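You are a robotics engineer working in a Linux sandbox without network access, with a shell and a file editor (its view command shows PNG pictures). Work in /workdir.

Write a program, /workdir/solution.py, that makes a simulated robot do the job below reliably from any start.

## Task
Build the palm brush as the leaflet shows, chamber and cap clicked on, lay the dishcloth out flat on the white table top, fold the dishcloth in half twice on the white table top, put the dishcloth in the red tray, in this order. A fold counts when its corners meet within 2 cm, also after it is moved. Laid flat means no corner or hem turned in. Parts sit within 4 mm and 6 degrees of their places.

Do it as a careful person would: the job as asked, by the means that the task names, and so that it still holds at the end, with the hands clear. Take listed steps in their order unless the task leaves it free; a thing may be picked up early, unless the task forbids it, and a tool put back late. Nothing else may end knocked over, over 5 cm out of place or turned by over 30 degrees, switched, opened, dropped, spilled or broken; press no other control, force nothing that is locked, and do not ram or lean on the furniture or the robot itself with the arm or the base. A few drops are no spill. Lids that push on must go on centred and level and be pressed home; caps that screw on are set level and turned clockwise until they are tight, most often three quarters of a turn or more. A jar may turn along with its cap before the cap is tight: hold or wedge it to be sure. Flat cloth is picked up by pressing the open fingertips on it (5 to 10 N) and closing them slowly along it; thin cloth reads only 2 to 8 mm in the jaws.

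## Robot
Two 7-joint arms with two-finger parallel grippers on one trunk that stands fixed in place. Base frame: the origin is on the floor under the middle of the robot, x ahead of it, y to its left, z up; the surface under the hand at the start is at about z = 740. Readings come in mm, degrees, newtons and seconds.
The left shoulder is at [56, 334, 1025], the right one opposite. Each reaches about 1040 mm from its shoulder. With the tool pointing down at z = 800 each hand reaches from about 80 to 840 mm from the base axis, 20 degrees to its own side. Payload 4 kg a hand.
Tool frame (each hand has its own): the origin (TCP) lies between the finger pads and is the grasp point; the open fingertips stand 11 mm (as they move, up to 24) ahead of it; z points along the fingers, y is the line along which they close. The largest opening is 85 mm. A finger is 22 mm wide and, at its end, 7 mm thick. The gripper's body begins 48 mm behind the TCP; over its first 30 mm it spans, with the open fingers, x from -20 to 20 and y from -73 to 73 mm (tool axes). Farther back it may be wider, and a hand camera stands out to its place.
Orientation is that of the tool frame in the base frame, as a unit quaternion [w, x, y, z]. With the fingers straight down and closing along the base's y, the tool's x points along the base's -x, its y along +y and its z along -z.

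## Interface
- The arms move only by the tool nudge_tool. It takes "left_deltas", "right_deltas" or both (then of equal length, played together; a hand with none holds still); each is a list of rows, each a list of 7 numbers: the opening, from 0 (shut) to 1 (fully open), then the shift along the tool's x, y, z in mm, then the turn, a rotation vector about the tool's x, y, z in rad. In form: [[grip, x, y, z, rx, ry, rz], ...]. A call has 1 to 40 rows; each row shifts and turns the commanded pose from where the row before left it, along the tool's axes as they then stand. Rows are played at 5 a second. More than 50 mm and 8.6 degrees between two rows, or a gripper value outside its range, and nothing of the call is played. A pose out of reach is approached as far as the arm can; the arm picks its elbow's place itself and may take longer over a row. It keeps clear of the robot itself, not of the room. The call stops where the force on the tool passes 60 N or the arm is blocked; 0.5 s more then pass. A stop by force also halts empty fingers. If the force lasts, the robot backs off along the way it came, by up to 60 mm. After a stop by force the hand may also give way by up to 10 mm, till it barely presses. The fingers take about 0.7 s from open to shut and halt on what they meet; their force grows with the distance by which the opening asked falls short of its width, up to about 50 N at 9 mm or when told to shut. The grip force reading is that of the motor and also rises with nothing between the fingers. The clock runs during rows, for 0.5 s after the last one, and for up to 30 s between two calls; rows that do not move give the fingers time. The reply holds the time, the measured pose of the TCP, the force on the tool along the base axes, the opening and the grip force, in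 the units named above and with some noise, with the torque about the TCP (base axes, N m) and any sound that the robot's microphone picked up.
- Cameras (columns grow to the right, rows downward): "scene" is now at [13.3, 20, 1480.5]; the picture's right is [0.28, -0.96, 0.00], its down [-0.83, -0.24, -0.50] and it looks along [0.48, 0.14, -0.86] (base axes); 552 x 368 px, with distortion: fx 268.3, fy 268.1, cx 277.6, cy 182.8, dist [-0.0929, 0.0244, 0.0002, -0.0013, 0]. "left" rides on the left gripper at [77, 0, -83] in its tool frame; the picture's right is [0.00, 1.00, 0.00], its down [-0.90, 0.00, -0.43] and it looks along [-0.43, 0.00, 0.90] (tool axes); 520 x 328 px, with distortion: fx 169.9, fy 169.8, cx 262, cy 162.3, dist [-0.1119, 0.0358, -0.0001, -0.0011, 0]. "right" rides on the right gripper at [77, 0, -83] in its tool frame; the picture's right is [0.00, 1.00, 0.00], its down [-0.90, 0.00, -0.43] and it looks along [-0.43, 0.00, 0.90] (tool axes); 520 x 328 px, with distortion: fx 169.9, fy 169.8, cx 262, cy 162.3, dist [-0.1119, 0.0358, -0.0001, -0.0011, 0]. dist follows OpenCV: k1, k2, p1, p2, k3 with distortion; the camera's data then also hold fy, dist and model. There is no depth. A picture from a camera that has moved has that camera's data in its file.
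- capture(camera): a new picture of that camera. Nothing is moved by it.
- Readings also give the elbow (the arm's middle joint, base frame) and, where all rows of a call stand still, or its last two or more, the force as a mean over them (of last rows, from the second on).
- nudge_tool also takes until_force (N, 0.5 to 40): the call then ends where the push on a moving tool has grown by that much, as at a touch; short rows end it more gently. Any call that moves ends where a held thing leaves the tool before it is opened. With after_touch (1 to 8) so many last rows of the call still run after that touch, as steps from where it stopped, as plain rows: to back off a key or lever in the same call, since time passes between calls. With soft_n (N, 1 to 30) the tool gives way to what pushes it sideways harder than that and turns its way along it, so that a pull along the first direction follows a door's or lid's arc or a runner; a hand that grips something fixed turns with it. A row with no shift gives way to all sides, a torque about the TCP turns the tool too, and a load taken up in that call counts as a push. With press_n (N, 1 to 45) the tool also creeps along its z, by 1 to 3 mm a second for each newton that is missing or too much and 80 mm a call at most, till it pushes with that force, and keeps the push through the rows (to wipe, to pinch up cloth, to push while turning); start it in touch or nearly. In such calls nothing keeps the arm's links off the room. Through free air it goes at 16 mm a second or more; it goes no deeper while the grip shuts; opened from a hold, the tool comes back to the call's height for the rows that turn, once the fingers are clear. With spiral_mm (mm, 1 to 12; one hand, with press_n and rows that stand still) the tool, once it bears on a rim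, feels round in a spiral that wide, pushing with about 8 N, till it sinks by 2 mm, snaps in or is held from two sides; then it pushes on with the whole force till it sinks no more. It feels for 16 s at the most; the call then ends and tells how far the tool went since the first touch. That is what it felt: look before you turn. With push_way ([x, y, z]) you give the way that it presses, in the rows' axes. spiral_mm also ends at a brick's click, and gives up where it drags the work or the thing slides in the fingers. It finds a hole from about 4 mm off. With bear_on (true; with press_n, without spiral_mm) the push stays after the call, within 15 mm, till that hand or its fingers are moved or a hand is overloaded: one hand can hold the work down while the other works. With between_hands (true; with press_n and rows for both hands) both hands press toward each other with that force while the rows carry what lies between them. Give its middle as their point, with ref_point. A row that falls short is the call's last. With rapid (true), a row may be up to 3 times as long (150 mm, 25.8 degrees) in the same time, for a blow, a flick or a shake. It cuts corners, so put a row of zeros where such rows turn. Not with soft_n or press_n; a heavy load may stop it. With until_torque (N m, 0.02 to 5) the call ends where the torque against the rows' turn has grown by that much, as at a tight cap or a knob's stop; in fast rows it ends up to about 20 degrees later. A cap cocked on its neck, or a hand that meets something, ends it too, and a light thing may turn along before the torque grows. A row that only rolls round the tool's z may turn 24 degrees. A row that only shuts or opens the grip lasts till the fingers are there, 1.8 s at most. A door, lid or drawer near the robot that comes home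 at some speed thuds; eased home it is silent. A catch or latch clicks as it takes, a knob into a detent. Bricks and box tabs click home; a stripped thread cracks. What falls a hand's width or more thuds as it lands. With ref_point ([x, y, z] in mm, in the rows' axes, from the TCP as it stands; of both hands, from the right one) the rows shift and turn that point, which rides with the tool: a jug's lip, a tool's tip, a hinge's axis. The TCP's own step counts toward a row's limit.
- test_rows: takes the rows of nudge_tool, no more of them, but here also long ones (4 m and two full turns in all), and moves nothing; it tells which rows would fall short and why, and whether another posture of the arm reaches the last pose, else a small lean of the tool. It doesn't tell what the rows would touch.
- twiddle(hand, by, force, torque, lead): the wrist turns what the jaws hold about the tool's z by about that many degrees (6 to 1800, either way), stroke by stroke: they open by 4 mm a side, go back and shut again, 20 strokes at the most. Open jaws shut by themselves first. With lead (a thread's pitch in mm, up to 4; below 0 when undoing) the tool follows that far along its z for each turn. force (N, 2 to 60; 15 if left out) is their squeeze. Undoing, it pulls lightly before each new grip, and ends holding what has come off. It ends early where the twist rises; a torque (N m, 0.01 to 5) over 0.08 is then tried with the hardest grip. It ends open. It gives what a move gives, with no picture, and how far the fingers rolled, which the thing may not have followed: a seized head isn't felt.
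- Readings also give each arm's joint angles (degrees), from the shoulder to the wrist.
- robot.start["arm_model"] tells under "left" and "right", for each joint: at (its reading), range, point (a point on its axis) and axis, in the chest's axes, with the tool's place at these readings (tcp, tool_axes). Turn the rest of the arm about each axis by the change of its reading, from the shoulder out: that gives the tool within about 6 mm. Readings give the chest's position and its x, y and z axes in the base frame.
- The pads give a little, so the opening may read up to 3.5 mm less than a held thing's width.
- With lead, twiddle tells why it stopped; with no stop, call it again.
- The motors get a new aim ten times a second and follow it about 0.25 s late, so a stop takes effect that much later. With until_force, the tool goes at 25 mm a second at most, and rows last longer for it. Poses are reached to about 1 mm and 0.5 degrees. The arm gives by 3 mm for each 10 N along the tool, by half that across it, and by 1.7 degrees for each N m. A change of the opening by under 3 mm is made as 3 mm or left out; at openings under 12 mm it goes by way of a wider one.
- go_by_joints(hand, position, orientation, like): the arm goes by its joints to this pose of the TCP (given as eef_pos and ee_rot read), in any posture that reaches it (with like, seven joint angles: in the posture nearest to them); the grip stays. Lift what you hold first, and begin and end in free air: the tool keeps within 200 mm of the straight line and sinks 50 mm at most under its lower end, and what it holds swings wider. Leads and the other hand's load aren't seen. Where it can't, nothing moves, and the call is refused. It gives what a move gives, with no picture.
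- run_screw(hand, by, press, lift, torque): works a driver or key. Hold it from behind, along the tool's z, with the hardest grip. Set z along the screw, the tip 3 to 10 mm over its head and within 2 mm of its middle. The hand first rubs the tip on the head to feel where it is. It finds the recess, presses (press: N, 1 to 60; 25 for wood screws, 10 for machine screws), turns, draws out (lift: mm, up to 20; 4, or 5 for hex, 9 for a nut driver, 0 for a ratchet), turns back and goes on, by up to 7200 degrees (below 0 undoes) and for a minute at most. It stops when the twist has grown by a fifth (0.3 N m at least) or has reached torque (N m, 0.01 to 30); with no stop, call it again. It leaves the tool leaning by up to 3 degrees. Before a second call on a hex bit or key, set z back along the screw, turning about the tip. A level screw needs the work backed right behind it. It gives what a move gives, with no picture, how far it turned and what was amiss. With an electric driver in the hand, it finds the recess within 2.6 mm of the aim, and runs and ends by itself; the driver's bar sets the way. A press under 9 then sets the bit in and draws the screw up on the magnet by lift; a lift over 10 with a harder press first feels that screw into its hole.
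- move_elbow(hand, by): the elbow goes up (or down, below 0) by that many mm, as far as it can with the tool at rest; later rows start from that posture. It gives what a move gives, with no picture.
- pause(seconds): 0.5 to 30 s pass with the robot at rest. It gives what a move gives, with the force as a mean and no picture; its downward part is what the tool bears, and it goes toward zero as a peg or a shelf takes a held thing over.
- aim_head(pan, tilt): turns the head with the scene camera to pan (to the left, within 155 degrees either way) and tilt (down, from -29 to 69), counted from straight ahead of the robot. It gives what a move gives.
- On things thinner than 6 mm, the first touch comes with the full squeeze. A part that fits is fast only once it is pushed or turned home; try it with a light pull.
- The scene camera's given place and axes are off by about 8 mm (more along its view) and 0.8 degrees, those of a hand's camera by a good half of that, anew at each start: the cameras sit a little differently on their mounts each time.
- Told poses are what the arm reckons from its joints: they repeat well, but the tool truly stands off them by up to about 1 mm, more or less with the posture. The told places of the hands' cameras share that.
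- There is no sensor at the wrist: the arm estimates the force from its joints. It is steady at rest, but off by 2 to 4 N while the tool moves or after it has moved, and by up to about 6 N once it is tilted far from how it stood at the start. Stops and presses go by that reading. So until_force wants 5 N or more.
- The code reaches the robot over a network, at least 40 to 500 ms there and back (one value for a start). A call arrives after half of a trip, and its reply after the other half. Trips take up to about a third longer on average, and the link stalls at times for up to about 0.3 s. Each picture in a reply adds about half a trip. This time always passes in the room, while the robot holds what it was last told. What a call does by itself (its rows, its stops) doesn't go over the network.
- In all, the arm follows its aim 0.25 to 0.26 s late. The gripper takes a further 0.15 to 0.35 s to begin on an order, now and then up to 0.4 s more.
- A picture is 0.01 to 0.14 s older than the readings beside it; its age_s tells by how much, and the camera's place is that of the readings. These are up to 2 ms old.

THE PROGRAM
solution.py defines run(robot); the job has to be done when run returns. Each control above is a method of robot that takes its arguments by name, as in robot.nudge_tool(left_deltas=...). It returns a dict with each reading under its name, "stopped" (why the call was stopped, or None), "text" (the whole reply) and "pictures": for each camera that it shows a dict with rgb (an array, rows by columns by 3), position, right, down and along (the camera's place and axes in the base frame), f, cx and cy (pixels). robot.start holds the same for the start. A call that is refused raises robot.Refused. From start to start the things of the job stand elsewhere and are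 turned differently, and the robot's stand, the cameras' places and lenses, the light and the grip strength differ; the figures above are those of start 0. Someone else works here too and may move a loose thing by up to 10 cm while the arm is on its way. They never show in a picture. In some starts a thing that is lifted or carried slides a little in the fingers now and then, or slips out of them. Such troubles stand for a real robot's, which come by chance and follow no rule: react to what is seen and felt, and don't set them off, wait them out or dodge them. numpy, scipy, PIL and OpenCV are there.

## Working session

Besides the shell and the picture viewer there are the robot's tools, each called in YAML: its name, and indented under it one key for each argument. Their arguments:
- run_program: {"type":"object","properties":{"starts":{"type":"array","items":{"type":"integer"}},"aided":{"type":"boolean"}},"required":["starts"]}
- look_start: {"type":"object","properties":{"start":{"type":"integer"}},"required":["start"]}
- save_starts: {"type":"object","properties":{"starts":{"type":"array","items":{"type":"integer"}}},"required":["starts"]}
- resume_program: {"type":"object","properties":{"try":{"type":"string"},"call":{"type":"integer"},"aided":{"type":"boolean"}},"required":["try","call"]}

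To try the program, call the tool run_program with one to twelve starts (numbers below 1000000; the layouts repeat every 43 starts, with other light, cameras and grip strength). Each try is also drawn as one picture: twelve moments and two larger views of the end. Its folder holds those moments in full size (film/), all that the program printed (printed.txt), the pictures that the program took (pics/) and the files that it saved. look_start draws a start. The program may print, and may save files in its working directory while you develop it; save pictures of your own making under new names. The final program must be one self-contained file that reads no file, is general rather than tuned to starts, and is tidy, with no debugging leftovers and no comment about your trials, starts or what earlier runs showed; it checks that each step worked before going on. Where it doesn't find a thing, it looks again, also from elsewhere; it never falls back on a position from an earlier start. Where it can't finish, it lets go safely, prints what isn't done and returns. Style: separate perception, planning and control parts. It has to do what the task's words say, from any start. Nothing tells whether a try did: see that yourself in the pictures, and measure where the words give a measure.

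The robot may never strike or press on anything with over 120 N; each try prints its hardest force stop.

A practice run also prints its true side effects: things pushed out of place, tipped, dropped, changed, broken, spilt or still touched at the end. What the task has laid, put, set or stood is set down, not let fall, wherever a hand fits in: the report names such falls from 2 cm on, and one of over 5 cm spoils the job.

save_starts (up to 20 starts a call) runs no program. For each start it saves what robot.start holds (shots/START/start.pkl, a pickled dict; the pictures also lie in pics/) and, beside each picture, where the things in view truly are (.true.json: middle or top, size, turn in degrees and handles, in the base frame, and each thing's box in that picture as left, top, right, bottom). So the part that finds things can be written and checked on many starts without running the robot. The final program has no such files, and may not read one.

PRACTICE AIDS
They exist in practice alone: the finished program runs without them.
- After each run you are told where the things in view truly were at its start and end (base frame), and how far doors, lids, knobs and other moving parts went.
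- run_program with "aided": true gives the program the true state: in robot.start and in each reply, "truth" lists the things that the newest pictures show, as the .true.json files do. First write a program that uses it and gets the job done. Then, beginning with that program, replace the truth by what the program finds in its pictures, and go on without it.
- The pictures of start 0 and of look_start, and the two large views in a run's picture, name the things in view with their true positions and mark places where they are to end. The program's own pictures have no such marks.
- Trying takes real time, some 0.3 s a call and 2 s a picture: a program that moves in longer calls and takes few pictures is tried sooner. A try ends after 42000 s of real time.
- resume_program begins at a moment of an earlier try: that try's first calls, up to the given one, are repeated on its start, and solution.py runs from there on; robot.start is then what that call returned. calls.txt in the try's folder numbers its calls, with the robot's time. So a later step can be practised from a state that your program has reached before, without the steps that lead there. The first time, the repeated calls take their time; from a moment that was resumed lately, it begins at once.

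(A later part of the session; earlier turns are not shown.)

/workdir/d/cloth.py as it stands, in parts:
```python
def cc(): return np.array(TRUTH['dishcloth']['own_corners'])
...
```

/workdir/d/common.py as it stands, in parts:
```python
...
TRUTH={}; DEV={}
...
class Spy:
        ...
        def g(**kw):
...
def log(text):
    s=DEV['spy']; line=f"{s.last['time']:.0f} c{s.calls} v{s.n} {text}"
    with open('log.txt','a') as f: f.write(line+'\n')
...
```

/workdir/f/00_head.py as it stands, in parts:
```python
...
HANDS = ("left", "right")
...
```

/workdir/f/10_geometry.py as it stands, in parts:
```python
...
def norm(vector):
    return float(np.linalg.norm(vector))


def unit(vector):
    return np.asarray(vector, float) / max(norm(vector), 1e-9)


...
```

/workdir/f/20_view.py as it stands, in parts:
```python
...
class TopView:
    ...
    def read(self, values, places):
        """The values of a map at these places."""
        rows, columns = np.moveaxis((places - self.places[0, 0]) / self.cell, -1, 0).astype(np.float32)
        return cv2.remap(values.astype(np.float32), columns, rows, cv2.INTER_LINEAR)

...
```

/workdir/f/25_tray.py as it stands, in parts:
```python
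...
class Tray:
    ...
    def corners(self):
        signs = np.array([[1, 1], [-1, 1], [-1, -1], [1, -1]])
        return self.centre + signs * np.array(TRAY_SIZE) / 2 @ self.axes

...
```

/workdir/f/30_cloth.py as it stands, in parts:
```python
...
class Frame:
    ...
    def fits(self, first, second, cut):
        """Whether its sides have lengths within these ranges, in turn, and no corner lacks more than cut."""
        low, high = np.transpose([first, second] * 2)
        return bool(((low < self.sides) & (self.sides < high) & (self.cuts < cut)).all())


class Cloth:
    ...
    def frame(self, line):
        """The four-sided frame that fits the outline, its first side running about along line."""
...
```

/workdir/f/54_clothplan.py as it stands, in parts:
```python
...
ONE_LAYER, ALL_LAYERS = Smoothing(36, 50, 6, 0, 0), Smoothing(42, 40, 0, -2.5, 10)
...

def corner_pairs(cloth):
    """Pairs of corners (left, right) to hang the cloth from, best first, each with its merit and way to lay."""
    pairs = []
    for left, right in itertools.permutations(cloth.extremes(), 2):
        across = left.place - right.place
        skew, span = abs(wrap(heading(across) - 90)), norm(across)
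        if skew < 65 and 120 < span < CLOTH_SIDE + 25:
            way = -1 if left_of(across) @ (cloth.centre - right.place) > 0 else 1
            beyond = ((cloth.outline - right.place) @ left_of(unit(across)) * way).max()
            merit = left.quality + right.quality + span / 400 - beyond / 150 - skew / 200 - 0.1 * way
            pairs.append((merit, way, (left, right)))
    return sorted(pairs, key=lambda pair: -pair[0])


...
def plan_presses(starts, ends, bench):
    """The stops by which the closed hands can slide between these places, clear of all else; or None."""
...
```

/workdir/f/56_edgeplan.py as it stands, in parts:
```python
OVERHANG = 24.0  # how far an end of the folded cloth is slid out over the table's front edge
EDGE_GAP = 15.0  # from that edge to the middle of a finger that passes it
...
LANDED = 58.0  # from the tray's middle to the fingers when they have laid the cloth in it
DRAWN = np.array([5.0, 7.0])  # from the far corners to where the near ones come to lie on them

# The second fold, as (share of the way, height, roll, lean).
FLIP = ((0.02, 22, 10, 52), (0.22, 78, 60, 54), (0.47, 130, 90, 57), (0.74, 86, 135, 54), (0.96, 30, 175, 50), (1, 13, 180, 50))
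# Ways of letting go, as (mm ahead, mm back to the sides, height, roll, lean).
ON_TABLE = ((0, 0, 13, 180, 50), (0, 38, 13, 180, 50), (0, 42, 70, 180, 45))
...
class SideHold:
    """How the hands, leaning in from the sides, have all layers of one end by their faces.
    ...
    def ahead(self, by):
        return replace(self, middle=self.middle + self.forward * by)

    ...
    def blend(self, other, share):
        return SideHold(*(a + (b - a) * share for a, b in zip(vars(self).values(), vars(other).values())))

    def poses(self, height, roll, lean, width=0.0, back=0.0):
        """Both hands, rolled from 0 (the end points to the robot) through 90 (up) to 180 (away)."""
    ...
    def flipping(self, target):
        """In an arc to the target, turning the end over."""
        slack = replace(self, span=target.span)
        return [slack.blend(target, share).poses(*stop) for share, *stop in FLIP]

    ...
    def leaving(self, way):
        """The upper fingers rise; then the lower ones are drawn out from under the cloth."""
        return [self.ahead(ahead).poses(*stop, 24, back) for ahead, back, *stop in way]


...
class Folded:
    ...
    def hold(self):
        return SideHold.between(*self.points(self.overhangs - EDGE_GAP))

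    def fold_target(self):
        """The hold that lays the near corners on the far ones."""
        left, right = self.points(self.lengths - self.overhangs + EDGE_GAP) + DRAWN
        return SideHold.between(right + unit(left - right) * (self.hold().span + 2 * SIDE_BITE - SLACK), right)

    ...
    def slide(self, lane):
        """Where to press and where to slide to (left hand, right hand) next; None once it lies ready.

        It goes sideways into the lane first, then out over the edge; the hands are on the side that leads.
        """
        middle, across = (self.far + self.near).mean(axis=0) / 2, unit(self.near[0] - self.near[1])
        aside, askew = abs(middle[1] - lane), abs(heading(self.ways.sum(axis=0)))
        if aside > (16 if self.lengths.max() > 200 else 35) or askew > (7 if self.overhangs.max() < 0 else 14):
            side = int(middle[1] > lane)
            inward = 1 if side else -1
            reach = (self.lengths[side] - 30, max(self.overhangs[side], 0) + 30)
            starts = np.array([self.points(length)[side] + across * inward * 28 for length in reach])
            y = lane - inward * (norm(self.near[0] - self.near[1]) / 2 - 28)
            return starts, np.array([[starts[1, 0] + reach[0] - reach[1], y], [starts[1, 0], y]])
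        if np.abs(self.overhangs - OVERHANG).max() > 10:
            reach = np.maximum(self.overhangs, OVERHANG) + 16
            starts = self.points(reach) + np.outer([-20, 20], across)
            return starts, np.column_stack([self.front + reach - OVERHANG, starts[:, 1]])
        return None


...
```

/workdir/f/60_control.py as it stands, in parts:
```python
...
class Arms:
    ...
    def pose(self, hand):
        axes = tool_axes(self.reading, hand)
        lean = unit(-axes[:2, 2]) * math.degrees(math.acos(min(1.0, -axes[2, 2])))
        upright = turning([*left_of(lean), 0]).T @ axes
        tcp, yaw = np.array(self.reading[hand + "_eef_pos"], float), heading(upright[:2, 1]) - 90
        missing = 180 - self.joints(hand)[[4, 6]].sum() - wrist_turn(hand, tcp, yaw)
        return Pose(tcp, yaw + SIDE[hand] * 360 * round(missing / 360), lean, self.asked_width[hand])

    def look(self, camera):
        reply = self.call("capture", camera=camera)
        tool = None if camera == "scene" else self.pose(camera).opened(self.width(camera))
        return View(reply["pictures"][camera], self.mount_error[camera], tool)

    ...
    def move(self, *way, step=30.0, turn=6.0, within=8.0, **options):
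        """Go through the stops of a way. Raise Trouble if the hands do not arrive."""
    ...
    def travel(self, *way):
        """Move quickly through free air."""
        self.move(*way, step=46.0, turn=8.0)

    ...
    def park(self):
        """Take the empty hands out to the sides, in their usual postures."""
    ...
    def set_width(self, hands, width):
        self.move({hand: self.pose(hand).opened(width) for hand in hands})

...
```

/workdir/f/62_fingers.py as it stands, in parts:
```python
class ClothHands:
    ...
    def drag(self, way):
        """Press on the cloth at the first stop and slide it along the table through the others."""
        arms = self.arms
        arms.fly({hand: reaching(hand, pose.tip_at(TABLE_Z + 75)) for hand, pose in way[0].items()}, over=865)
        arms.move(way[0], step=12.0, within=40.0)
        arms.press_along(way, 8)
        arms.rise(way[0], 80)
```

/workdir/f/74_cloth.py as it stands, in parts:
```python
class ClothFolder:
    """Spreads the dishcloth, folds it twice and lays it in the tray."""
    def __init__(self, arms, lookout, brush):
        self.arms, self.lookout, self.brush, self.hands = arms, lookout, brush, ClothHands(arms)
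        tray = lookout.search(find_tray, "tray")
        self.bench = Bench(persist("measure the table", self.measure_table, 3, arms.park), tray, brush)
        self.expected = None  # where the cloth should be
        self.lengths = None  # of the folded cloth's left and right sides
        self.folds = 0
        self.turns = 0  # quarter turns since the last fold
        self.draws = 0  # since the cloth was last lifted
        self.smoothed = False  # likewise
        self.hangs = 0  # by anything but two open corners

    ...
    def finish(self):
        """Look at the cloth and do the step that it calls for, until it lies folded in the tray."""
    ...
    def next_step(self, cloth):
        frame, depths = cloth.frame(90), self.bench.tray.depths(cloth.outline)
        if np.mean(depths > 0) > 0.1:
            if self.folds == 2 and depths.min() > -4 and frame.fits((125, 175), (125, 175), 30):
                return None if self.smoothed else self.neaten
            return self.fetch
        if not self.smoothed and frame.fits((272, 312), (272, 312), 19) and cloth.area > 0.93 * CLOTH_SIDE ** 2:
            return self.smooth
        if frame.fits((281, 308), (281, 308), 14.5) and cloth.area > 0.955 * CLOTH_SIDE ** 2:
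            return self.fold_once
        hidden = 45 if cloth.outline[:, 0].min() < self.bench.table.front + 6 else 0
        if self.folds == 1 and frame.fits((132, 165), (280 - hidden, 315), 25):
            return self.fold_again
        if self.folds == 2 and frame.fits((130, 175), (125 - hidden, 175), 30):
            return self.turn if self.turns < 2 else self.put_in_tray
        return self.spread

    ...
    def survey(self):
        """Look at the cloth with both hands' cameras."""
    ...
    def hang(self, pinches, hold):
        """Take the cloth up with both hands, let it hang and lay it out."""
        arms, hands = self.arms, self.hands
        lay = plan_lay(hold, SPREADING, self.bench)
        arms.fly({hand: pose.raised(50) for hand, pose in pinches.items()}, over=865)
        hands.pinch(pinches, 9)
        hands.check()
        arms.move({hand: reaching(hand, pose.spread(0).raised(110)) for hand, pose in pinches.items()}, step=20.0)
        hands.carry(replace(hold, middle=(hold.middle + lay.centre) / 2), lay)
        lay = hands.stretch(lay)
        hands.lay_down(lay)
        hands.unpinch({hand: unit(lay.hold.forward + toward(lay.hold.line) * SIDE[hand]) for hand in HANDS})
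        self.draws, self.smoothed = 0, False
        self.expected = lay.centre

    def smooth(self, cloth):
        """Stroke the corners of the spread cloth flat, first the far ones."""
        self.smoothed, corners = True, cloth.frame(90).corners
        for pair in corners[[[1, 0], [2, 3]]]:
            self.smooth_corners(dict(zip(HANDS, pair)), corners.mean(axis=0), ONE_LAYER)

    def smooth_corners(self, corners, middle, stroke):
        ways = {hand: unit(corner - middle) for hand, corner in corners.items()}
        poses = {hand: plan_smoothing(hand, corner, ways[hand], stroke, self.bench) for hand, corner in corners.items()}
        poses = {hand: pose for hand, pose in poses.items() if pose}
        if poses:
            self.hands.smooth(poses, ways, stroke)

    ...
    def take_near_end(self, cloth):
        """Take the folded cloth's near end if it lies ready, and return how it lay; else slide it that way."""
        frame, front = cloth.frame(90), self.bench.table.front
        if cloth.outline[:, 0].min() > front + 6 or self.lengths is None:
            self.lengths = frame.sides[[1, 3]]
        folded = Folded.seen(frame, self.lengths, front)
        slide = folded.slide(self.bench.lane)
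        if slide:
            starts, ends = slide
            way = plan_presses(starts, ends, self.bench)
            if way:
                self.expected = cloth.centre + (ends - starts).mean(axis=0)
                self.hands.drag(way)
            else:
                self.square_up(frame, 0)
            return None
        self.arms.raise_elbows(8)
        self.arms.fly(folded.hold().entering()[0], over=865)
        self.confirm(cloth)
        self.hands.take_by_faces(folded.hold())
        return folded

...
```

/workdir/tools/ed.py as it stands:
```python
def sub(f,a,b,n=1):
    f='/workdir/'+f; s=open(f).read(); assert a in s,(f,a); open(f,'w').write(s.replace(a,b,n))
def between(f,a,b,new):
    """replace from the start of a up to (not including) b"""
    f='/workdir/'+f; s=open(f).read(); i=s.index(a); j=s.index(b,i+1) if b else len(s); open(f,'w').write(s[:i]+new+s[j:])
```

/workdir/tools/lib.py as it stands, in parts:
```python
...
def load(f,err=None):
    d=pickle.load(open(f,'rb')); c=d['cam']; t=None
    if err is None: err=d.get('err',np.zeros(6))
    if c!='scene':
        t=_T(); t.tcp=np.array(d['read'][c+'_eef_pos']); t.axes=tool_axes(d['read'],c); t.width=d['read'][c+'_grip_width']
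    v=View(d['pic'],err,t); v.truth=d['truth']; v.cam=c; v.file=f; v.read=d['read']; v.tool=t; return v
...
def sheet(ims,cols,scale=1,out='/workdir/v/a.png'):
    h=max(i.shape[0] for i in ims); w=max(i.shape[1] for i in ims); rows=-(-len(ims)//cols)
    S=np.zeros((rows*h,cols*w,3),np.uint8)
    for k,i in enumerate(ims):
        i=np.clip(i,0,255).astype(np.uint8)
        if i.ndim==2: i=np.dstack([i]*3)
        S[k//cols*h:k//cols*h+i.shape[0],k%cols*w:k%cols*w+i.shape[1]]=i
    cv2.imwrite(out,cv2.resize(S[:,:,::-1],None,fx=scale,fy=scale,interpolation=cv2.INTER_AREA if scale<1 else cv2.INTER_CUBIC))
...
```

```bash
cd /workdir && cat > tools/f1.py <<'E'
import sys,glob,pickle,numpy as np
np.set_printoptions(precision=0,suppress=True,linewidth=200)
for r in sys.argv[1:]:
  for d in sorted(glob.glob(f'/workdir/runs/{r}*')):
    L=[l.split() for l in open(d+'/log.txt') if 'SEEN' in l]
    T=lambda p: np.array(pickle.load(open(glob.glob(f"{d}/v{int(p[2][1:]):03d}_*.pkl")[0],'rb'))['truth']['dishcloth']['own_corners'])
    for i,p in enumerate(L[:-1]):
        if p[-1]=='fold_once':
            c=T(p); e=T(L[i+1]); dg=np.linalg.norm(c[0]-c[2])-np.linalg.norm(c[1]-c[3])
            pre=T(L[i-1]); dg0=np.linalg.norm(pre[0]-pre[2])-np.linalg.norm(pre[1]-pre[3])
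            sides=np.linalg.norm(c-np.roll(c,-1,0),axis=1)
            o=np.argsort(-e[:,0]); far,near=o[:2],o[2:]
            m=c[:,:2].mean(0); name=lambda k:('F' if c[k,0]>m[0] else 'N')+('L' if c[k,1]>m[1] else 'R')
            ft,fb=far[np.argsort(-e[far,2])]; nt,nb=near[np.argsort(-e[near,2])]
            if name(ft)[0]!=name(nt)[0]: nt,nb=nb,nt
            print(d[-11:],f'c0 {name(0)} c1 {name(1)} diag {dg0:.0f}>{dg:.0f}',sides,'z',c[:,2]-740,f'| far {ft}{name(ft)}-{fb}',e[ft]-e[fb],f'near {nt}-{nb}',e[nt]-e[nb],f'len top {np.linalg.norm(e[ft]-e[nt]):.0f} bot {np.linalg.norm(e[fb]-e[nb]):.0f}')
E
python tools/f1.py 129 127
```

```text
129_start81 c0 NL c1 NR diag 9>10 [296. 298. 289. 293.] z [1. 1. 8. 1.] | far 3FL-0 [-7.  1.  1.] near 2-1 [-5. -2.  7.] len top 295 bot 296
129_start82 c0 NL c1 NR diag -16>6 [297. 298. 294. 296.] z [1. 1. 3. 5.] | far 3FL-0 [-4. -2.  5.] near 2-1 [-5. -4.  2.] len top 298 bot 297
129_start83 c0 NL c1 NR diag 7>3 [292. 296. 291. 297.] z [1. 1. 2. 5.] | far 3FL-0 [ 0. -1.  6.] near 2-1 [-5. -3.  3.] len top 296 bot 291
129_start84 c0 NL c1 NR diag -8>10 [292. 295. 289. 296.] z [1. 1. 1. 7.] | far 3FL-0 [-5. -1.  7.] near 2-1 [-6. -3.  0.] len top 294 bot 293
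129_start85 c0 NL c1 NR diag 3>4 [296. 297. 294. 297.] z [1. 1. 1. 6.] | far 3FL-0 [-2.  0.  5.] near 2-1 [-4. -4.  1.] len top 297 bot 295
129_start86 c0 NL c1 NR diag 8>12 [292. 298. 294. 294.] z [5. 1. 1. 5.] | far 3FL-0 [-7. -1.  6.] near 2-1 [-9. -3. -1.] len top 296 bot 294
129_start87 c0 NL c1 NR diag 3>10 [295. 295. 294. 296.] z [3. 6. 1. 6.] | far 3FL-0 [-4. -1.  7.] near 2-1 [-7. -4.  1.] len top 297 bot 294
129_start88 c0 NL c1 NR diag 0>6 [297. 296. 296. 297.] z [1. 1. 5. 6.] | far 3FL-0 [-4. -1.  6.] near 2-1 [-5. -5.  5.] len top 297 bot 296
129_start89 c0 NL c1 NR diag 9>-1 [293. 296. 294. 291.] z [1. 3. 1. 1.] | far 3FL-0 [-2. -5.  1.] near 2-1 [-4. -2.  1.] len top 296 bot 294
129_start90 c0 NL c1 NR diag 9>12 [295. 296. 293. 295.] z [1. 1. 3. 6.] | far 3FL-0 [-7. -2.  5.] near 2-1 [-8. -3.  2.] len top 297 bot 296
127_start61 c0 NL c1 NR diag 2>7 [297. 297. 293. 296.] z [1. 1. 4. 4.] | far 3FL-0 [-6. -3.  5.] near 2-1 [-6. -2.  3.] len top 296 bot 296
127_start66 c0 NL c1 NR diag 9>11 [296. 297. 290. 298.] z [1. 1. 5. 4.] | far 3FL-0 [-9.  1.  4.] near 2-1 [-8. -3.  6.] len top 294 bot 295
127_start72 c0 NL c1 NR diag 7>12 [296. 296. 290. 295.] z [1. 1. 1. 1.] | far 3FL-0 [-9. -2.  2.] near 2-1 [-11.  -2.   0.] len top 295 bot 293
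127_start74 c0 NL c1 NR diag 4>5 [296. 298. 295. 296.] z [1. 1. 1. 6.] | far 3FL-0 [-6. -2.  5.] near 2-1 [-7. -4.  2.] len top 297 bot 296
127_start75 c0 NL c1 NR diag 1>6 [295. 298. 295. 294.] z [3. 1. 3. 6.] | far 3FL-0 [-4. -1.  6.] near 2-1 [-6. -3.  4.] len top 297 bot 295
127_start76 c0 NL c1 NR diag 6>10 [295. 298. 295. 295.] z [1. 1. 1. 5.] | far 3FL-0 [-6. -1.  6.] near 2-1 [-6. -4.  1.] len top 297 bot 297
127_start77 c0 NL c1 NR diag 4>8 [297. 296. 293. 297.] z [1. 1. 2. 6.] | far 3FL-0 [-7. -3.  1.] near 2-1 [-7. -3.  2.] len top 296 bot 296
127_start78 c0 NL c1 NR diag 8>9 [297. 297. 290. 297.] z [1. 1. 1. 4.] | far 3FL-0 [-8. -3.  2.] near 2-1 [-7. -3.  0.] len top 294 bot 295
127_start79 c0 NL c1 NR diag 1>7 [298. 296. 291. 297.] z [1. 2. 2. 3.] | far 3FL-0 [-7. -4.  1.] near 2-1 [-6. -3.  2.] len top 295 bot 296
127_start80 c0 NL c1 NR diag 26>3 [294. 295. 294. 294.] z [1. 1. 1. 4.] | far 3FL-0 [-1.  0.  3.] near 2-1 [-4. -3.  1.] len top 296 bot 293
```

```bash
cd /workdir
cat > d/v.py <<'E'
SRC='129'; FOLDS=0
def diag(tag,F):
    cloth=F.survey(); k=cloth.frame(90).corners; c=cc(); f=cloth.frame(90)
    log(f"{tag} true d {norm(c[0]-c[2])-norm(c[1]-c[3]):.0f} seen {norm(k[0]-k[2])-norm(k[1]-k[3]):.1f} open {TRUTH['dishcloth']['lies_open']} top {TRUTH['dishcloth']['top_z']-740:.0f} {f.sides.round()} {f.cuts.round()}")
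    return cloth
def experiment(F):
    F.smoothed=True
    for pull in (6,12,18,24):
        cloth=diag('before %d'%pull,F); k=cloth.frame(90).corners
        if norm(k[0]-k[2])-norm(k[1]-k[3])<-3: break
        ends=k[[1,3]]; out=np.array([unit(p-k.mean(0)) for p in ends]); starts=ends-out*50
        F.hands.drag(plan_presses(starts,starts+out*pull/2,F.bench))
    diag('after',F); F.finish()
DEV['max']=5
E
./mk cloth full stat v tl t4; grep -v "by joints" runs/129_start81/log.txt | awk '/c284/{f=1} f' | cut -c1-190 | head -8; grep -c . runs/129_start81/log.txt; tail -5 runs/129_start81/log.txt | cut -c1-200
```

```text
556 c284 v66 SEEN 0.26 top 25 SPREAD 9 c0(0,0,z1) c3(-5,1,z3) c2(-3,-2,z4) c1(-5,-1,z9) | a0.24 [143,156,145,142] [1,1,6,2] turn
575 c291 v68 SEEN 0.27 top 24 SPREAD 10 c0(0,0,z1) c3(0,5,z3) c2(-4,3,z4) c1(-3,6,z9) | a0.24 [145,155,130,152] [2,2,2,3] spread
575 c291 v68    take c1 d128 deep c0 d146 shal way 1
596 c297 v68 dishcloth: a hand holds too little of the cloth
603 c302 v70 SEEN 0.26 top 16 SPREAD 12 c0(0,0,z1) c3(1,4,z3) c2(-3,2,z4) c1(0,8,z10) | a0.24 [140,154,143,148] [3,2,9,3] spread
603 c302 v70    draw c1 d189 [25 50] c3 d133 [ 32 -93] True
617 c309 v72 SEEN 0.27 top 14 SPREAD 13 c0(0,0,z1) c3(2,5,z3) c2(-1,2,z4) c1(1,9,z10) | a0.24 [149,153,140,146] [1,9,4,3] spread
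617 c309 v72    take c1 d138 deep c3 d146 shal way 1
89
896 c413 v90    draw c0 d20 [25 76] c2 d12 [ 62 -26] True
909 c420 v92 SEEN 0.35 top 45 sides [214,249,76,78] z [1,4,1,1] | a0.34 [190,114,207,151] [4,2,6,4] spread
909 c420 v92    draw c0 d22 [25 -1] c2 d9 [30 -3] True
920 c427 v94 SEEN 0.35 top 45 sides [212,249,77,79] z [1,3,1,1] | a0.34 [194,112,216,153] [5,0,11,6] spread
920 c427 v94 stopped
```

resume_program:
  try: "129_start86"
  call: 187
  aided: true

```text
start 86: the program ran to its end; ended at 466 s after 92 calls; force stops 0; side effects: none; picture: runs/130_start86/film.png
truly, at the start (base frame, mm): drip dish middle [632.0, 100.0, 756.0], turned -81.0 degrees; drain grid middle [664.0, 226.0, 748.0], turned 148.0 degrees; bristle head middle [649.0, 331.0, 758.0], turned 83.0 degrees; soap chamber middle [654.0, -25.0, 759.0], turned 49.0 degrees; push cap middle [566.0, 310.0, 750.0], turned -161.0 degrees; dishcloth middle [612.0, -258.0, 759.0], its own corners [[576.0, -238.0, 741.0], [589.0, -326.0, 741.0], [721.0, -338.0, 741.0], [642.0, -118.0, 741.0]], 34% lying open; white table top top [660.0, 200.0, 740.0], turned 90.0 degrees; set tray top [409.0, 113.0, 744.0], turned -95.0 degrees; sandal soap middle [505.0, 365.0, 749.0], turned -81.0 degrees; rose soap middle [420.0, 365.0, 749.0], turned -95.0 degrees; red tray middle [409.0, 113.0, 754.0], turned -95.0 degrees; sampler box right side middle [472.0, 464.0, 741.0], turned to -0.0 degrees (shut 90.0, open 0.0); sampler box right front ear middle [382.0, 464.0, 741.0], turned to -0.0 degrees (shut 90.0, open 0.0); sampler box right back ear middle [561.0, 464.0, 741.0], turned to 0.0 degrees (shut 90.0, open 0.0); sampler box right lid wing middle [648.0,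 475.0, 741.0], turned to 0.0 degrees (shut 90.0, open 0.0); sampler box middle [472.0, 570.0, 741.0], turned -90.0 degrees
truly, at the end (base frame, mm): drip dish middle [634.0, 99.0, 756.0], turned -80.0 degrees; bristle head middle [633.0, 100.0, 782.0], turned 62.0 degrees; soap chamber middle [633.0, 100.0, 812.0], turned 43.0 degrees; push cap middle [633.0, 100.0, 835.0], turned -179.0 degrees; dishcloth middle [421.0, -242.0, 744.0], its own corners [[350.0, -305.0, 741.0], [364.0, -315.0, 747.0], [355.0, -321.0, 751.0], [346.0, -300.0, 743.0]], 26% lying open; white table top top [660.0, 200.0, 740.0], turned 90.0 degrees; set tray top [409.0, 113.0, 744.0], turned -95.0 degrees; red tray middle [409.0, 113.0, 754.0], turned -95.0 degrees; sweeper cover middle [630.0, -630.0, 757.0], turned -90.0 degrees; dust pan middle [755.0, -630.0, 756.0], turned -90.0 degrees
truly, parts that move: sampler box right side turns from 90 (shut) to 0 (open) degrees: -0 at the start, -0 to -0 on the way, -0 at the end; sampler box right front ear turns from 90 (shut) to 0 (open) degrees: -0 at the start, -0 to -0 on the way, -0 at the end; sampler box right back ear turns from 90 (shut) to 0 (open) degrees: 0 at the start, 0 to 0 on the way, 0 at the end; sampler box right lid wing turns from 90 (shut) to 0 (open) degrees: 0 at the start, 0 to 0 on the way, 0 at the end; sampler box front wall turns from 90 (shut) to 0 (open) degrees: -0 at the start, -0 to -0 on the way, -0 at the end; sampler box wall top turns from 90 (shut) to 0 (open) degrees: -0 at the start, -0 to -0 on the way, -0 at the end; sampler box inner wall turns from 90 (shut) to 0 (open) degrees: -0 at the start, -0 to -0 on the way, -0 at the end; sampler box left front ear turns from 90 (shut) to 0 (open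) degrees: -0 at the start, -0 to -0 on the way, -0 at the end
```

```bash
cd /workdir; tools/lg 130 "true d|SEEN|faces"; tools/pk 130
```

```text
== 130_start86
306 c4 v3 before 6 true d 12 seen 10.1 open 0.99 top 6 [297. 290. 293. 297.] [3. 0. 7. 4.]
316 c11 v5 before 12 true d 10 seen 6.5 open 0.99 top 6 [297. 292. 294. 296.] [1. 1. 6. 3.]
325 c18 v7 before 18 true d 3 seen -0.1 open 1.0 top 5 [298. 296. 296. 296.] [1. 1. 8. 3.]
335 c25 v9 before 24 true d -14 seen -23.2 open 0.97 top 6 [297. 296. 292. 292.] [1. 2. 7. 4.]
336 c28 v11 after true d -14 seen -22.8 open 0.97 top 6 [298. 296. 292. 293.] [0. 2. 6. 4.]
337 c31 v13 SEEN 0.97 top 6 sides [293,290,292,293] z [5,1,1,6] | a0.97 [296,296,292,293] [0,2,7,5] fold_once
374 c47 v17 SEEN 0.51 top 11 gaps [2,0,6] [3,-3,1] | a0.50 [149,295,146,300] [3,7,2,1] fold_again
386 c54 v19 SEEN 0.53 top 10 gaps [1,-1,6] [2,-2,1] | a0.50 [150,299,147,298] [2,7,2,1] fold_again
399 c61 v21 SEEN 0.52 top 10 gaps [1,-2,6] [2,-2,3] | a0.46 [148,276,146,273] [1,8,1,0] fold_again
415 c72 v24   faces w2.5 f41 w2.5 f41 like 0.98 over [22. 24.] pulled [-11.  -3.]
447 c84 v26 SEEN 0.26 top 20 SPREAD 25 c0(0,0,z1) c3(-5,-4,z6) c1(10,15,z8) c2(15,8,z14) | a0.26 [145,151,150,157] [7,1,3,11] turn
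466 c92 v28 SEEN 0.26 top 20 SPREAD 24 c0(0,0,z1) c3(-4,5,z3) c1(14,-10,z7) c2(5,-16,z11) | a0.25 [146,154,153,148] [3,1,11,3] turn
130_start86
  turn    S25 H24 t20 3(-5,4,5) 2(15,-8,13) 1(10,-15,7)
  turn    S24 H23 t20 3(-5,4,2) 2(16,-5,10) 1(10,-14,6)
```

```bash
cd /workdir && cat > tools/f2.py <<'E'
import sys,glob,pickle,numpy as np
np.set_printoptions(precision=0,suppress=True,linewidth=200)
for r in sys.argv[1:]:
  for d in sorted(glob.glob(f'/workdir/runs/{r}*')):
    L=[l.split() for l in open(d+'/log.txt')]
    def D(n): return pickle.load(open(glob.glob(f"{d}/v{n:03d}_*.pkl")[0],'rb'))
    T=lambda n: np.array(D(n)['truth']['dishcloth']['own_corners'])
    for i,p in enumerate(L):
        if p[3]=='faces':
            n=int(p[2][1:]); a,b=T(n-1),T(n); q=[x for x in L[i:] if x[3]=='SEEN']
            if not q: break
            e=T(int(q[0][2][1:])); rd=D(n)['read']; fr=D(n)['truth']['white table top']['top'][0]-400
            pre=[x for x in L[:i] if x[3]=='SEEN'][-1]; calls=int(p[1][1:])-int(pre[1][1:])
            f=lambda v:'(%d,%d)'%tuple(v[:2]); g=lambda v:'(%d,%d,%d)'%tuple(v)
            print(d[-11:].replace('_start',':'),'n',calls,'near',g(a[1]-[fr,a[1][1],740]),g(a[2]-[fr,a[1][1],740]),'grip c0',f(b[0]-a[0]),'c3',f(b[3]-a[3]),'c1',g(b[1]-a[1]),'c2',g(b[2]-a[2]),'flip c0',f(e[0]-b[0]),'c3',f(e[3]-b[3]),'end c1',f(e[1]-a[0]),'rel',f(e[1]-e[0]),f(e[2]-e[0]))
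            break
E
python tools/f2.py 130 129 127 121
```

```text
130:86 n 11 near (-23,0,-15) (-21,-2,-12) grip c0 (-4,-2) c3 (-11,-3) c1 (2,19,18) c2 (-1,20,15) flip c0 (2,-1) c3 (3,-2) end c1 (8,12) rel (10,15) (15,8)
129:81 n 10 near (-15,0,-2) (-20,0,8) grip c0 (-1,0) c3 (-2,0) c1 (2,6,20) c2 (0,5,12) flip c0 (4,1) c3 (7,0) end c1 (-2,0) rel (-5,-1) (-3,-2)
129:82 n 10 near (-15,0,-4) (-22,-1,-1) grip c0 (-1,-1) c3 (-1,-1) c1 (1,6,21) c2 (-1,8,19) flip c0 (2,0) c3 (2,0) end c1 (3,3) rel (2,4) (6,6)
129:83 n 9 near (-18,0,-3) (-25,-2,0) grip c0 (-1,0) c3 (-1,0) c1 (0,5,20) c2 (0,6,19) flip c0 (7,-1) c3 (8,-2) end c1 (11,0) rel (5,1) (3,1)
129:84 n 9 near (-15,0,-4) (-21,-2,-6) grip c0 (0,0) c3 (0,0) c1 (0,6,21) c2 (-2,6,26) flip c0 (4,1) c3 (4,0) end c1 (4,6) rel (0,5) (5,7)
129:85 n 9 near (-14,0,-3) (-19,-3,0) grip c0 (-3,0) c3 (-3,0) c1 (-1,5,16) c2 (-1,5,16) flip c0 (2,-1) c3 (2,-1) end c1 (1,6) rel (2,7) (6,6)
129:86 n 11 near (-14,0,-3) (-22,-1,-7) grip c0 (0,1) c3 (0,1) c1 (0,1,20) c2 (-2,2,25) flip c0 (-3,-4) c3 (-3,-4) end c1 (0,2) rel (3,5) (9,4)
129:87 n 12 near (-19,0,-8) (-27,-3,-6) grip c0 (-1,0) c3 (-1,0) c1 (-2,9,22) c2 (0,3,27) flip c0 (8,0) c3 (9,0) end c1 (4,1) rel (-3,1) (-4,-10)
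129:88 n 12 near (-14,0,-3) (-20,-4,1) grip c0 (-1,0) c3 (-1,-1) c1 (0,7,20) c2 (-1,8,20) flip c0 (5,2) c3 (7,2) end c1 (1,-3) rel (-3,-5) (3,-6)
129:89 n 9 near (-17,0,-4) (-21,-1,-2) grip c0 (0,1) c3 (0,0) c1 (0,3,20) c2 (0,3,21) flip c0 (2,-1) c3 (3,0) end c1 (5,1) rel (3,1) (6,1)
129:90 n 10 near (-15,0,-2) (-24,-1,2) grip c0 (-6,5) c3 (-6,5) c1 (1,5,19) c2 (0,5,17) flip c0 (3,1) c3 (4,1) end c1 (0,6) rel (3,0) (10,3)
127:61 n 9 near (-18,0,-3) (-25,0,-1) grip c0 (0,0) c3 (0,0) c1 (1,6,21) c2 (1,4,21) flip c0 (7,0) c3 (8,1) end c1 (3,-2) rel (-4,-2) (-5,-3)
127:66 n 12 near (-14,0,-1) (-23,-1,5) grip c0 (-1,1) c3 (-1,1) c1 (0,7,19) c2 (1,6,15) flip c0 (4,1) c3 (5,0) end c1 (-4,-1) rel (-7,-3) (1,-1)
127:72 n 10 near (-10,0,0) (-21,-1,-1) grip c0 (-5,4) c3 (-5,4) c1 (2,6,18) c2 (0,6,21) flip c0 (2,-4) c3 (2,-4) end c1 (-8,1) rel (-5,1) (3,0)
127:74 n 10 near (-17,0,-3) (-24,-2,-1) grip c0 (0,1) c3 (0,0) c1 (1,2,19) c2 (0,2,20) flip c0 (8,1) c3 (8,1) end c1 (7,6) rel (-1,4) (-1,2)
127:75 n 12 near (-18,0,-5) (-26,-1,0) grip c0 (-2,0) c3 (-2,0) c1 (-1,8,22) c2 (-1,7,19) flip c0 (13,5) c3 (15,4) end c1 (3,1) rel (-8,-4) (-10,-8)
127:76 n 11 near (-16,0,-3) (-23,-2,-2) grip c0 (-1,0) c3 (-1,-1) c1 (-1,8,21) c2 (-1,9,21) flip c0 (12,6) c3 (13,6) end c1 (6,6) rel (-5,0) (-6,-1)
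127:77 n 10 near (-16,0,-3) (-23,-1,-3) grip c0 (0,0) c3 (0,1) c1 (2,3,20) c2 (1,2,23) flip c0 (7,1) c3 (8,0) end c1 (-1,-5) rel (-8,-6) (-10,-8)
127:78 n 10 near (-17,0,-4) (-23,-1,-5) grip c0 (-2,0) c3 (-1,1) c1 (0,6,19) c2 (-3,5,23) flip c0 (9,-1) c3 (10,-1) end c1 (3,4) rel (-4,5) (-3,5)
127:79 n 10 near (-19,0,-4) (-27,-2,-1) grip c0 (-1,1) c3 (-1,1) c1 (1,3,21) c2 (2,2,21) flip c0 (7,2) c3 (9,2) end c1 (1,0) rel (-5,-3) (-3,-8)
127:80 n 9 near (-14,0,-3) (-19,-2,-3) grip c0 (-2,0) c3 (-2,-1) c1 (-1,3,18) c2 (-1,3,21) flip c0 (3,-2) c3 (3,-1) end c1 (3,-1) rel (2,1) (7,1)
121:60 n 10 near (-13,0,0) (-20,-3,3) grip c0 (-2,1) c3 (-2,0) c1 (0,5,17) c2 (-1,6,17) flip c0 (1,-4) c3 (2,-4) end c1 (-3,-2) rel (-2,1) (1,-4)
121:62 n 10 near (-21,0,-5) (-24,-3,-3) grip c0 (-5,2) c3 (-5,2) c1 (0,8,22) c2 (-1,9,22) flip c0 (9,3) c3 (10,3) end c1 (9,2) rel (5,-3) (8,-2)
121:63 n 10 near (-11,0,-2) (-18,-1,-4) grip c0 (-3,0) c3 (-3,0) c1 (-1,6,19) c2 (-1,5,24) flip c0 (2,1) c3 (4,1) end c1 (2,0) rel (3,-1) (9,-1)
121:65 n 9 near (-15,0,-3) (-24,0,0) grip c0 (0,0) c3 (-1,0) c1 (0,6,19) c2 (1,5,18) flip c0 (8,2) c3 (11,1) end c1 (4,0) rel (-4,-2) (2,-2)
121:68 n 11 near (-15,0,-3) (-22,-2,2) grip c0 (-4,2) c3 (-4,2) c1 (-2,7,19) c2 (-2,8,16) flip c0 (7,2) c3 (8,1) end c1 (5,3) rel (2,-1) (4,-2)
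121:69 n 12 near (-19,0,-3) (-25,-4,2) grip c0 (-1,1) c3 (-1,1) c1 (-1,2,18) c2 (0,3,16) flip c0 (2,0) c3 (3,-1) end c1 (6,2) rel (5,1) (10,0)
121:71 n 9 near (-13,0,-3) (-22,-2,-1) grip c0 (0,0) c3 (0,0) c1 (0,4,20) c2 (1,4,21) flip c0 (3,1) c3 (3,0) end c1 (-3,-1) rel (-6,-2) (1,-3)
121:73 n 9 near (-12,0,-1) (-22,-1,1) grip c0 (0,1) c3 (-1,0) c1 (0,5,16) c2 (0,4,17) flip c0 (0,-3) c3 (2,-2) end c1 (-5,1) rel (-5,3) (3,2)
```

```bash
cd /workdir
python - <<'P'
import sys; sys.path.insert(0,'tools')
from ed import *
sub('f/56_edgeplan.py','OVERHANG = 24.0','OVERHANG = 20.0')
sub('f/56_edgeplan.py','OVERHANG).max() > 10:','OVERHANG).max() > 6:')
sub('f/74_cloth.py','frame.fits((130, 175), (125 - hidden, 175), 30)','frame.fits((118, 180), (118 - hidden, 180), 30)')
sub('f/74_cloth.py','frame.fits((125, 175), (125, 175), 30)','frame.fits((118, 180), (118, 180), 30)')
P
cat > d/v.py <<'E'
SRC='129'; FOLDS=1
def fa(self,cloth):
    folded=self.take_near_end(cloth)
    if folded:
        A=self.arms; target=folded.fold_target(); c0=cc(); stops=folded.hold().flipping(target)
        def st(tag):
            A.look('right'); c=cc(); t=A.pose('right').tip; g=lambda v:'(%d,%d,%d)'%tuple(np.round(v))
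            log(f"  at {tag} c0 {g(c[0]-c0[0])} c3 {g(c[3]-c0[3])} c1-tip {g(c[1]-t)} c2-tip {g(c[2]-t)} c1-c0 {g(c[1]-c[0])} top {TRUTH['dishcloth']['top_z']-740:.0f}")
        self.folds,self.turns,self.expected=2,0,target.ahead(-60).middle; st('grip')
        for k,s in enumerate(stops): A.move(s,step=15.0 if k<5 else 8.0,turn=8.0); st(FLIP[k][0])
        opened,*away=target.leaving(ON_TABLE)
        A.move(target.poses(*ON_TABLE[0][2:],12),opened); A.set_width(HANDS,24); st('open')
        A.move(away[0],step=8.0); st('out'); A.move(away[1],step=8.0); st('up')
        A.travel(target.poses(200,135,45,24,50)); A.park()
fa.__name__='fold_again'; ClothFolder.fold_again=fa
STOP=['turn']
E
./mk cloth full stat v tl t4
```

```text
(no output)
```

resume_program:
  try: "130_start86"
  call: 241
  aided: true

```text
start 86: the program ran to its end; ended at 451 s after 48 calls; force stops 0; side effects: none; picture: runs/131_start86/film.png
truly, at the start (base frame, mm): drip dish middle [632.0, 100.0, 756.0], turned -81.0 degrees; drain grid middle [664.0, 226.0, 748.0], turned 148.0 degrees; bristle head middle [649.0, 331.0, 758.0], turned 83.0 degrees; soap chamber middle [654.0, -25.0, 759.0], turned 49.0 degrees; push cap middle [566.0, 310.0, 750.0], turned -161.0 degrees; dishcloth middle [612.0, -258.0, 759.0], its own corners [[576.0, -238.0, 741.0], [589.0, -326.0, 741.0], [721.0, -338.0, 741.0], [642.0, -118.0, 741.0]], 34% lying open; white table top top [660.0, 200.0, 740.0], turned 90.0 degrees; set tray top [409.0, 113.0, 744.0], turned -95.0 degrees; sandal soap middle [505.0, 365.0, 749.0], turned -81.0 degrees; rose soap middle [420.0, 365.0, 749.0], turned -95.0 degrees; red tray middle [409.0, 113.0, 754.0], turned -95.0 degrees;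 sampler box right side middle [472.0, 464.0, 741.0], turned to -0.0 degrees (shut 90.0, open 0.0); sampler box right front ear middle [382.0, 464.0, 741.0], turned to -0.0 degrees (shut 90.0, open 0.0); sampler box right back ear middle [561.0, 464.0, 741.0], turned to 0.0 degrees (shut 90.0, open 0.0); sampler box right lid wing middle [648.0, 475.0, 741.0], turned to 0.0 degrees (shut 90.0, open 0.0); sampler box middle [472.0, 570.0, 741.0], turned -90.0 degrees
truly, at the end (base frame, mm): drip dish middle [634.0, 99.0, 756.0], turned -80.0 degrees; bristle head middle [633.0, 100.0, 782.0], turned 62.0 degrees; soap chamber middle [633.0, 100.0, 812.0], turned 43.0 degrees; push cap middle [633.0, 100.0, 835.0], turned -179.0 degrees; dishcloth middle [475.0, -258.0, 744.0], its own corners [[536.0, -329.0, 741.0], [548.0, -330.0, 744.0], [546.0, -333.0, 744.0], [538.0, -331.0, 743.0]], 27% lying open; white table top top [660.0, 200.0, 740.0], turned 90.0 degrees; set tray top [409.0, 113.0, 744.0], turned -95.0 degrees; red tray middle [409.0, 113.0, 754.0], turned -95.0 degrees; sweeper cover middle [630.0, -630.0, 757.0], turned -90.0 degrees; dust pan middle [755.0, -630.0, 756.0], turned -90.0 degrees; dust pan middle [825.0, -630.0, 756.0], turned -90.0 degrees
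truly, parts that move: sampler box right side turns from 90 (shut) to 0 (open) degrees: -0 at the start, -0 to -0 on the way, -0 at the end; sampler box right front ear turns from 90 (shut) to 0 (open) degrees: -0 at the start, -0 to -0 on the way, -0 at the end; sampler box right back ear turns from 90 (shut) to 0 (open) degrees: 0 at the start, 0 to 0 on the way, 0 at the end; sampler box right lid wing turns from 90 (shut) to 0 (open) degrees: 0 at the start, 0 to 0 on the way, 0 at the end; sampler box front wall turns from 90 (shut) to 0 (open) degrees: -0 at the start, -0 to -0 on the way, -0 at the end; sampler box inner wall turns from 90 (shut) to 0 (open) degrees: -0 at the start, -0 to -0 on the way, -0 at the end; sampler box left side turns from 90 (shut) to 0 (open) degrees: -0 at the start, -0 to -0 on the way, -0 at the end; sampler box back wall turns from 90 (shut) to 0 (open) degrees: -0 at the start, -0 to -0 on the way, -0 at the end
```

```bash
cd /workdir; tools/lg 131 " at |SEEN|faces"; python tools/f2.py 131; python - <<'P'
import sys; sys.path.insert(0,'tools')
from lib import *
L=[l.split() for l in open('runs/131_start86/log.txt') if '  at ' in l]
sheet([load(f"runs/131_start86/v{int(p[2][1:]):03d}_right.pkl").rgb for p in L[3:9]],3,0.8)
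P
```

```text
== 131_start86
387 c4 v3 SEEN 0.53 top 10 gaps [1,-1,6] [2,-2,1] | a0.50 [150,299,146,298] [2,9,2,1] fold_again
400 c11 v5 SEEN 0.51 top 9 gaps [1,-1,6] [3,-3,2] | a0.47 [148,280,147,278] [1,8,1,0] fold_again
412 c20 v8   faces w2.5 f40 w2.5 f41 like 0.98 over [17. 19.] pulled [0. 0.]
412 c21 v9   at grip c0 (0,0,0) c3 (0,0,0) c1-tip (-4,-18,13) c2-tip (-3,-21,17) c1-c0 (-295,11,15) top 22
414 c23 v10   at 0.02 c0 (0,0,0) c3 (0,0,0) c1-tip (-5,-17,14) c2-tip (-3,-20,17) c1-c0 (-288,12,34) top 38
416 c25 v11   at 0.22 c0 (0,0,0) c3 (0,0,0) c1-tip (-4,-15,16) c2-tip (-1,-20,17) c1-c0 (-229,16,94) top 96
418 c27 v12   at 0.47 c0 (0,0,0) c3 (0,0,0) c1-tip (0,-14,17) c2-tip (1,-21,16) c1-c0 (-151,15,146) top 147
420 c29 v13   at 0.74 c0 (1,0,0) c3 (0,0,0) c1-tip (4,-15,17) c2-tip (1,-21,16) c1-c0 (-68,11,103) top 104
422 c31 v14   at 0.96 c0 (1,0,0) c3 (1,0,0) c1-tip (7,-16,14) c2-tip (0,-21,17) c1-c0 (1,6,43) top 47
423 c33 v15   at 1 c0 (2,0,0) c3 (1,0,0) c1-tip (7,-16,14) c2-tip (0,-21,17) c1-c0 (11,6,25) top 29
425 c36 v16   at open c0 (2,-4,0) c3 (1,-4,2) c1-tip (2,-19,11) c2-tip (-3,-23,12) c1-c0 (8,9,32) top 34
427 c38 v17   at out c0 (2,-4,0) c3 (2,-5,-4) c1-tip (8,2,-19) c2-tip (6,-1,-19) c1-c0 (12,-1,3) top 20
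429 c40 v18   at up c0 (2,-4,0) c3 (2,-5,-4) c1-tip (9,4,-74) c2-tip (7,1,-74) c1-c0 (12,-1,3) top 20
451 c48 v20 SEEN 0.27 top 20 SPREAD 12 c0(0,0,z1) c3(2,-2,z3) c1(12,-1,z4) c2(10,-4,z4) | a0.26 [147,151,148,154] [2,4,2,11] turn
131:86 n 9 near (-21,0,-6) (-18,-3,-4) grip c0 (-1,0) c3 (0,0) c1 (0,5,22) c2 (-2,5,24) flip c0 (2,-4) c3 (2,-5) end c1 (13,-5) rel (12,-1) (10,-4)
```

View /workdir/v/a.png

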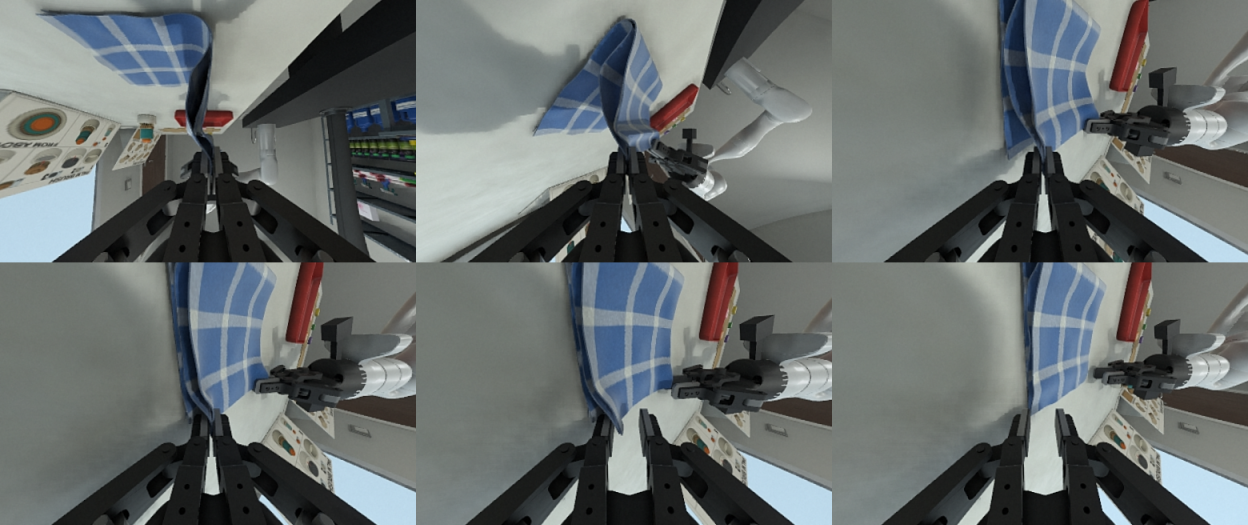

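```bash
cd /workdir && python - <<'P'
import sys; sys.path.insert(0,'tools')
from ed import *
sub('f/56_edgeplan.py','DRAWN = np.array([5.0, 7.0])','DRAWN = np.array([-4.0, 7.0])')
sub('f/56_edgeplan.py','(0.47, 130, 90, 57), (0.74, 86, 135, 54)','(0.47, 125, 90, 57), (0.74, 86, 135, 54)')
sub('f/54_clothplan.py','def corner_pairs(','''def plan_squaring(frame, bench):
    """The stops that stretch the flat cloth's shorter diagonal; None if it lies square enough.

    The halves of a cloth that lies askew would be shifted along each other when it is folded.
    """
    excess = norm(frame.corners[0] - frame.corners[2]) - norm(frame.corners[1] - frame.corners[3]) + 4
    ends = frame.corners[[1, 3] if excess > 0 else [2, 0]]
    outward = np.outer([1, -1], unit(ends[0] - ends[1]))
    starts, stretch = ends - outward * 50, min(9 + 0.7 * abs(excess), 24)
    return plan_presses(starts, starts + outward * stretch / 2, bench) if abs(excess) > 4 else None


def corner_pairs(''')
sub('f/74_cloth.py','''            self.smooth_corners(dict(zip(HANDS, pair)), corners.mean(axis=0), ONE_LAYER)
''','''            self.smooth_corners(dict(zip(HANDS, pair)), corners.mean(axis=0), ONE_LAYER)

    def square(self, cloth):
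        self.squared, way = True, plan_squaring(cloth.frame(90), self.bench)
        if way:
            self.hands.drag(way)
''')
sub('f/74_cloth.py','''            return self.fold_once
''','''            return self.fold_once if self.squared else self.square
''')
sub('f/74_cloth.py','''        self.smoothed = False  # likewise
''','''        self.smoothed = self.squared = False  # likewise
''')
sub('f/74_cloth.py','self.draws, self.smoothed = 0, False','self.draws, self.smoothed, self.squared = 0, False, False')
s=open('f/74_cloth.py').read().replace('square_up','reposition'); open('f/74_cloth.py','w').write(s)
s=open('d/v.py').read().replace("FOLDS=1","FOLDS=0").replace("STOP=['turn']","""def experiment(F): F.smoothed=True; F.finish()
IN_TRAY=((0,0,30,160,45),(22,10,33,160,45),(26,20,85,160,45))
def _landing(self,target):
    return [self.poses(70,100,48),self.blend(target,0.3).poses(64,125,45),target.poses(56,145,45),
            target.ahead(38).poses(IN_TRAY[0][2]+14,155,IN_TRAY[0][4]),target.ahead(LANDED).poses(*IN_TRAY[0][2:])]
SideHold.landing=_landing""")
open('d/v.py','w').write(s)
s=open('d/stat.py').read()+'''
_ps=plan_squaring
def plan_squaring(f,b):
    k=f.corners; c=cc(); log(f"  diag seen {norm(k[0]-k[2])-norm(k[1]-k[3]):.0f} true {norm(c[0]-c[2])-norm(c[1]-c[3]):.0f}"); return _ps(f,b)
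'''
open('d/stat.py','w').write(s)
P
sed -i "s/'put_in_tray':'T',/'put_in_tray':'T','square':'sq','neaten':'n',/; s/('take','held',/('take','diag','held',/" tools/sm; ./mk cloth full stat v tl t4
```

```text
(no output)
```

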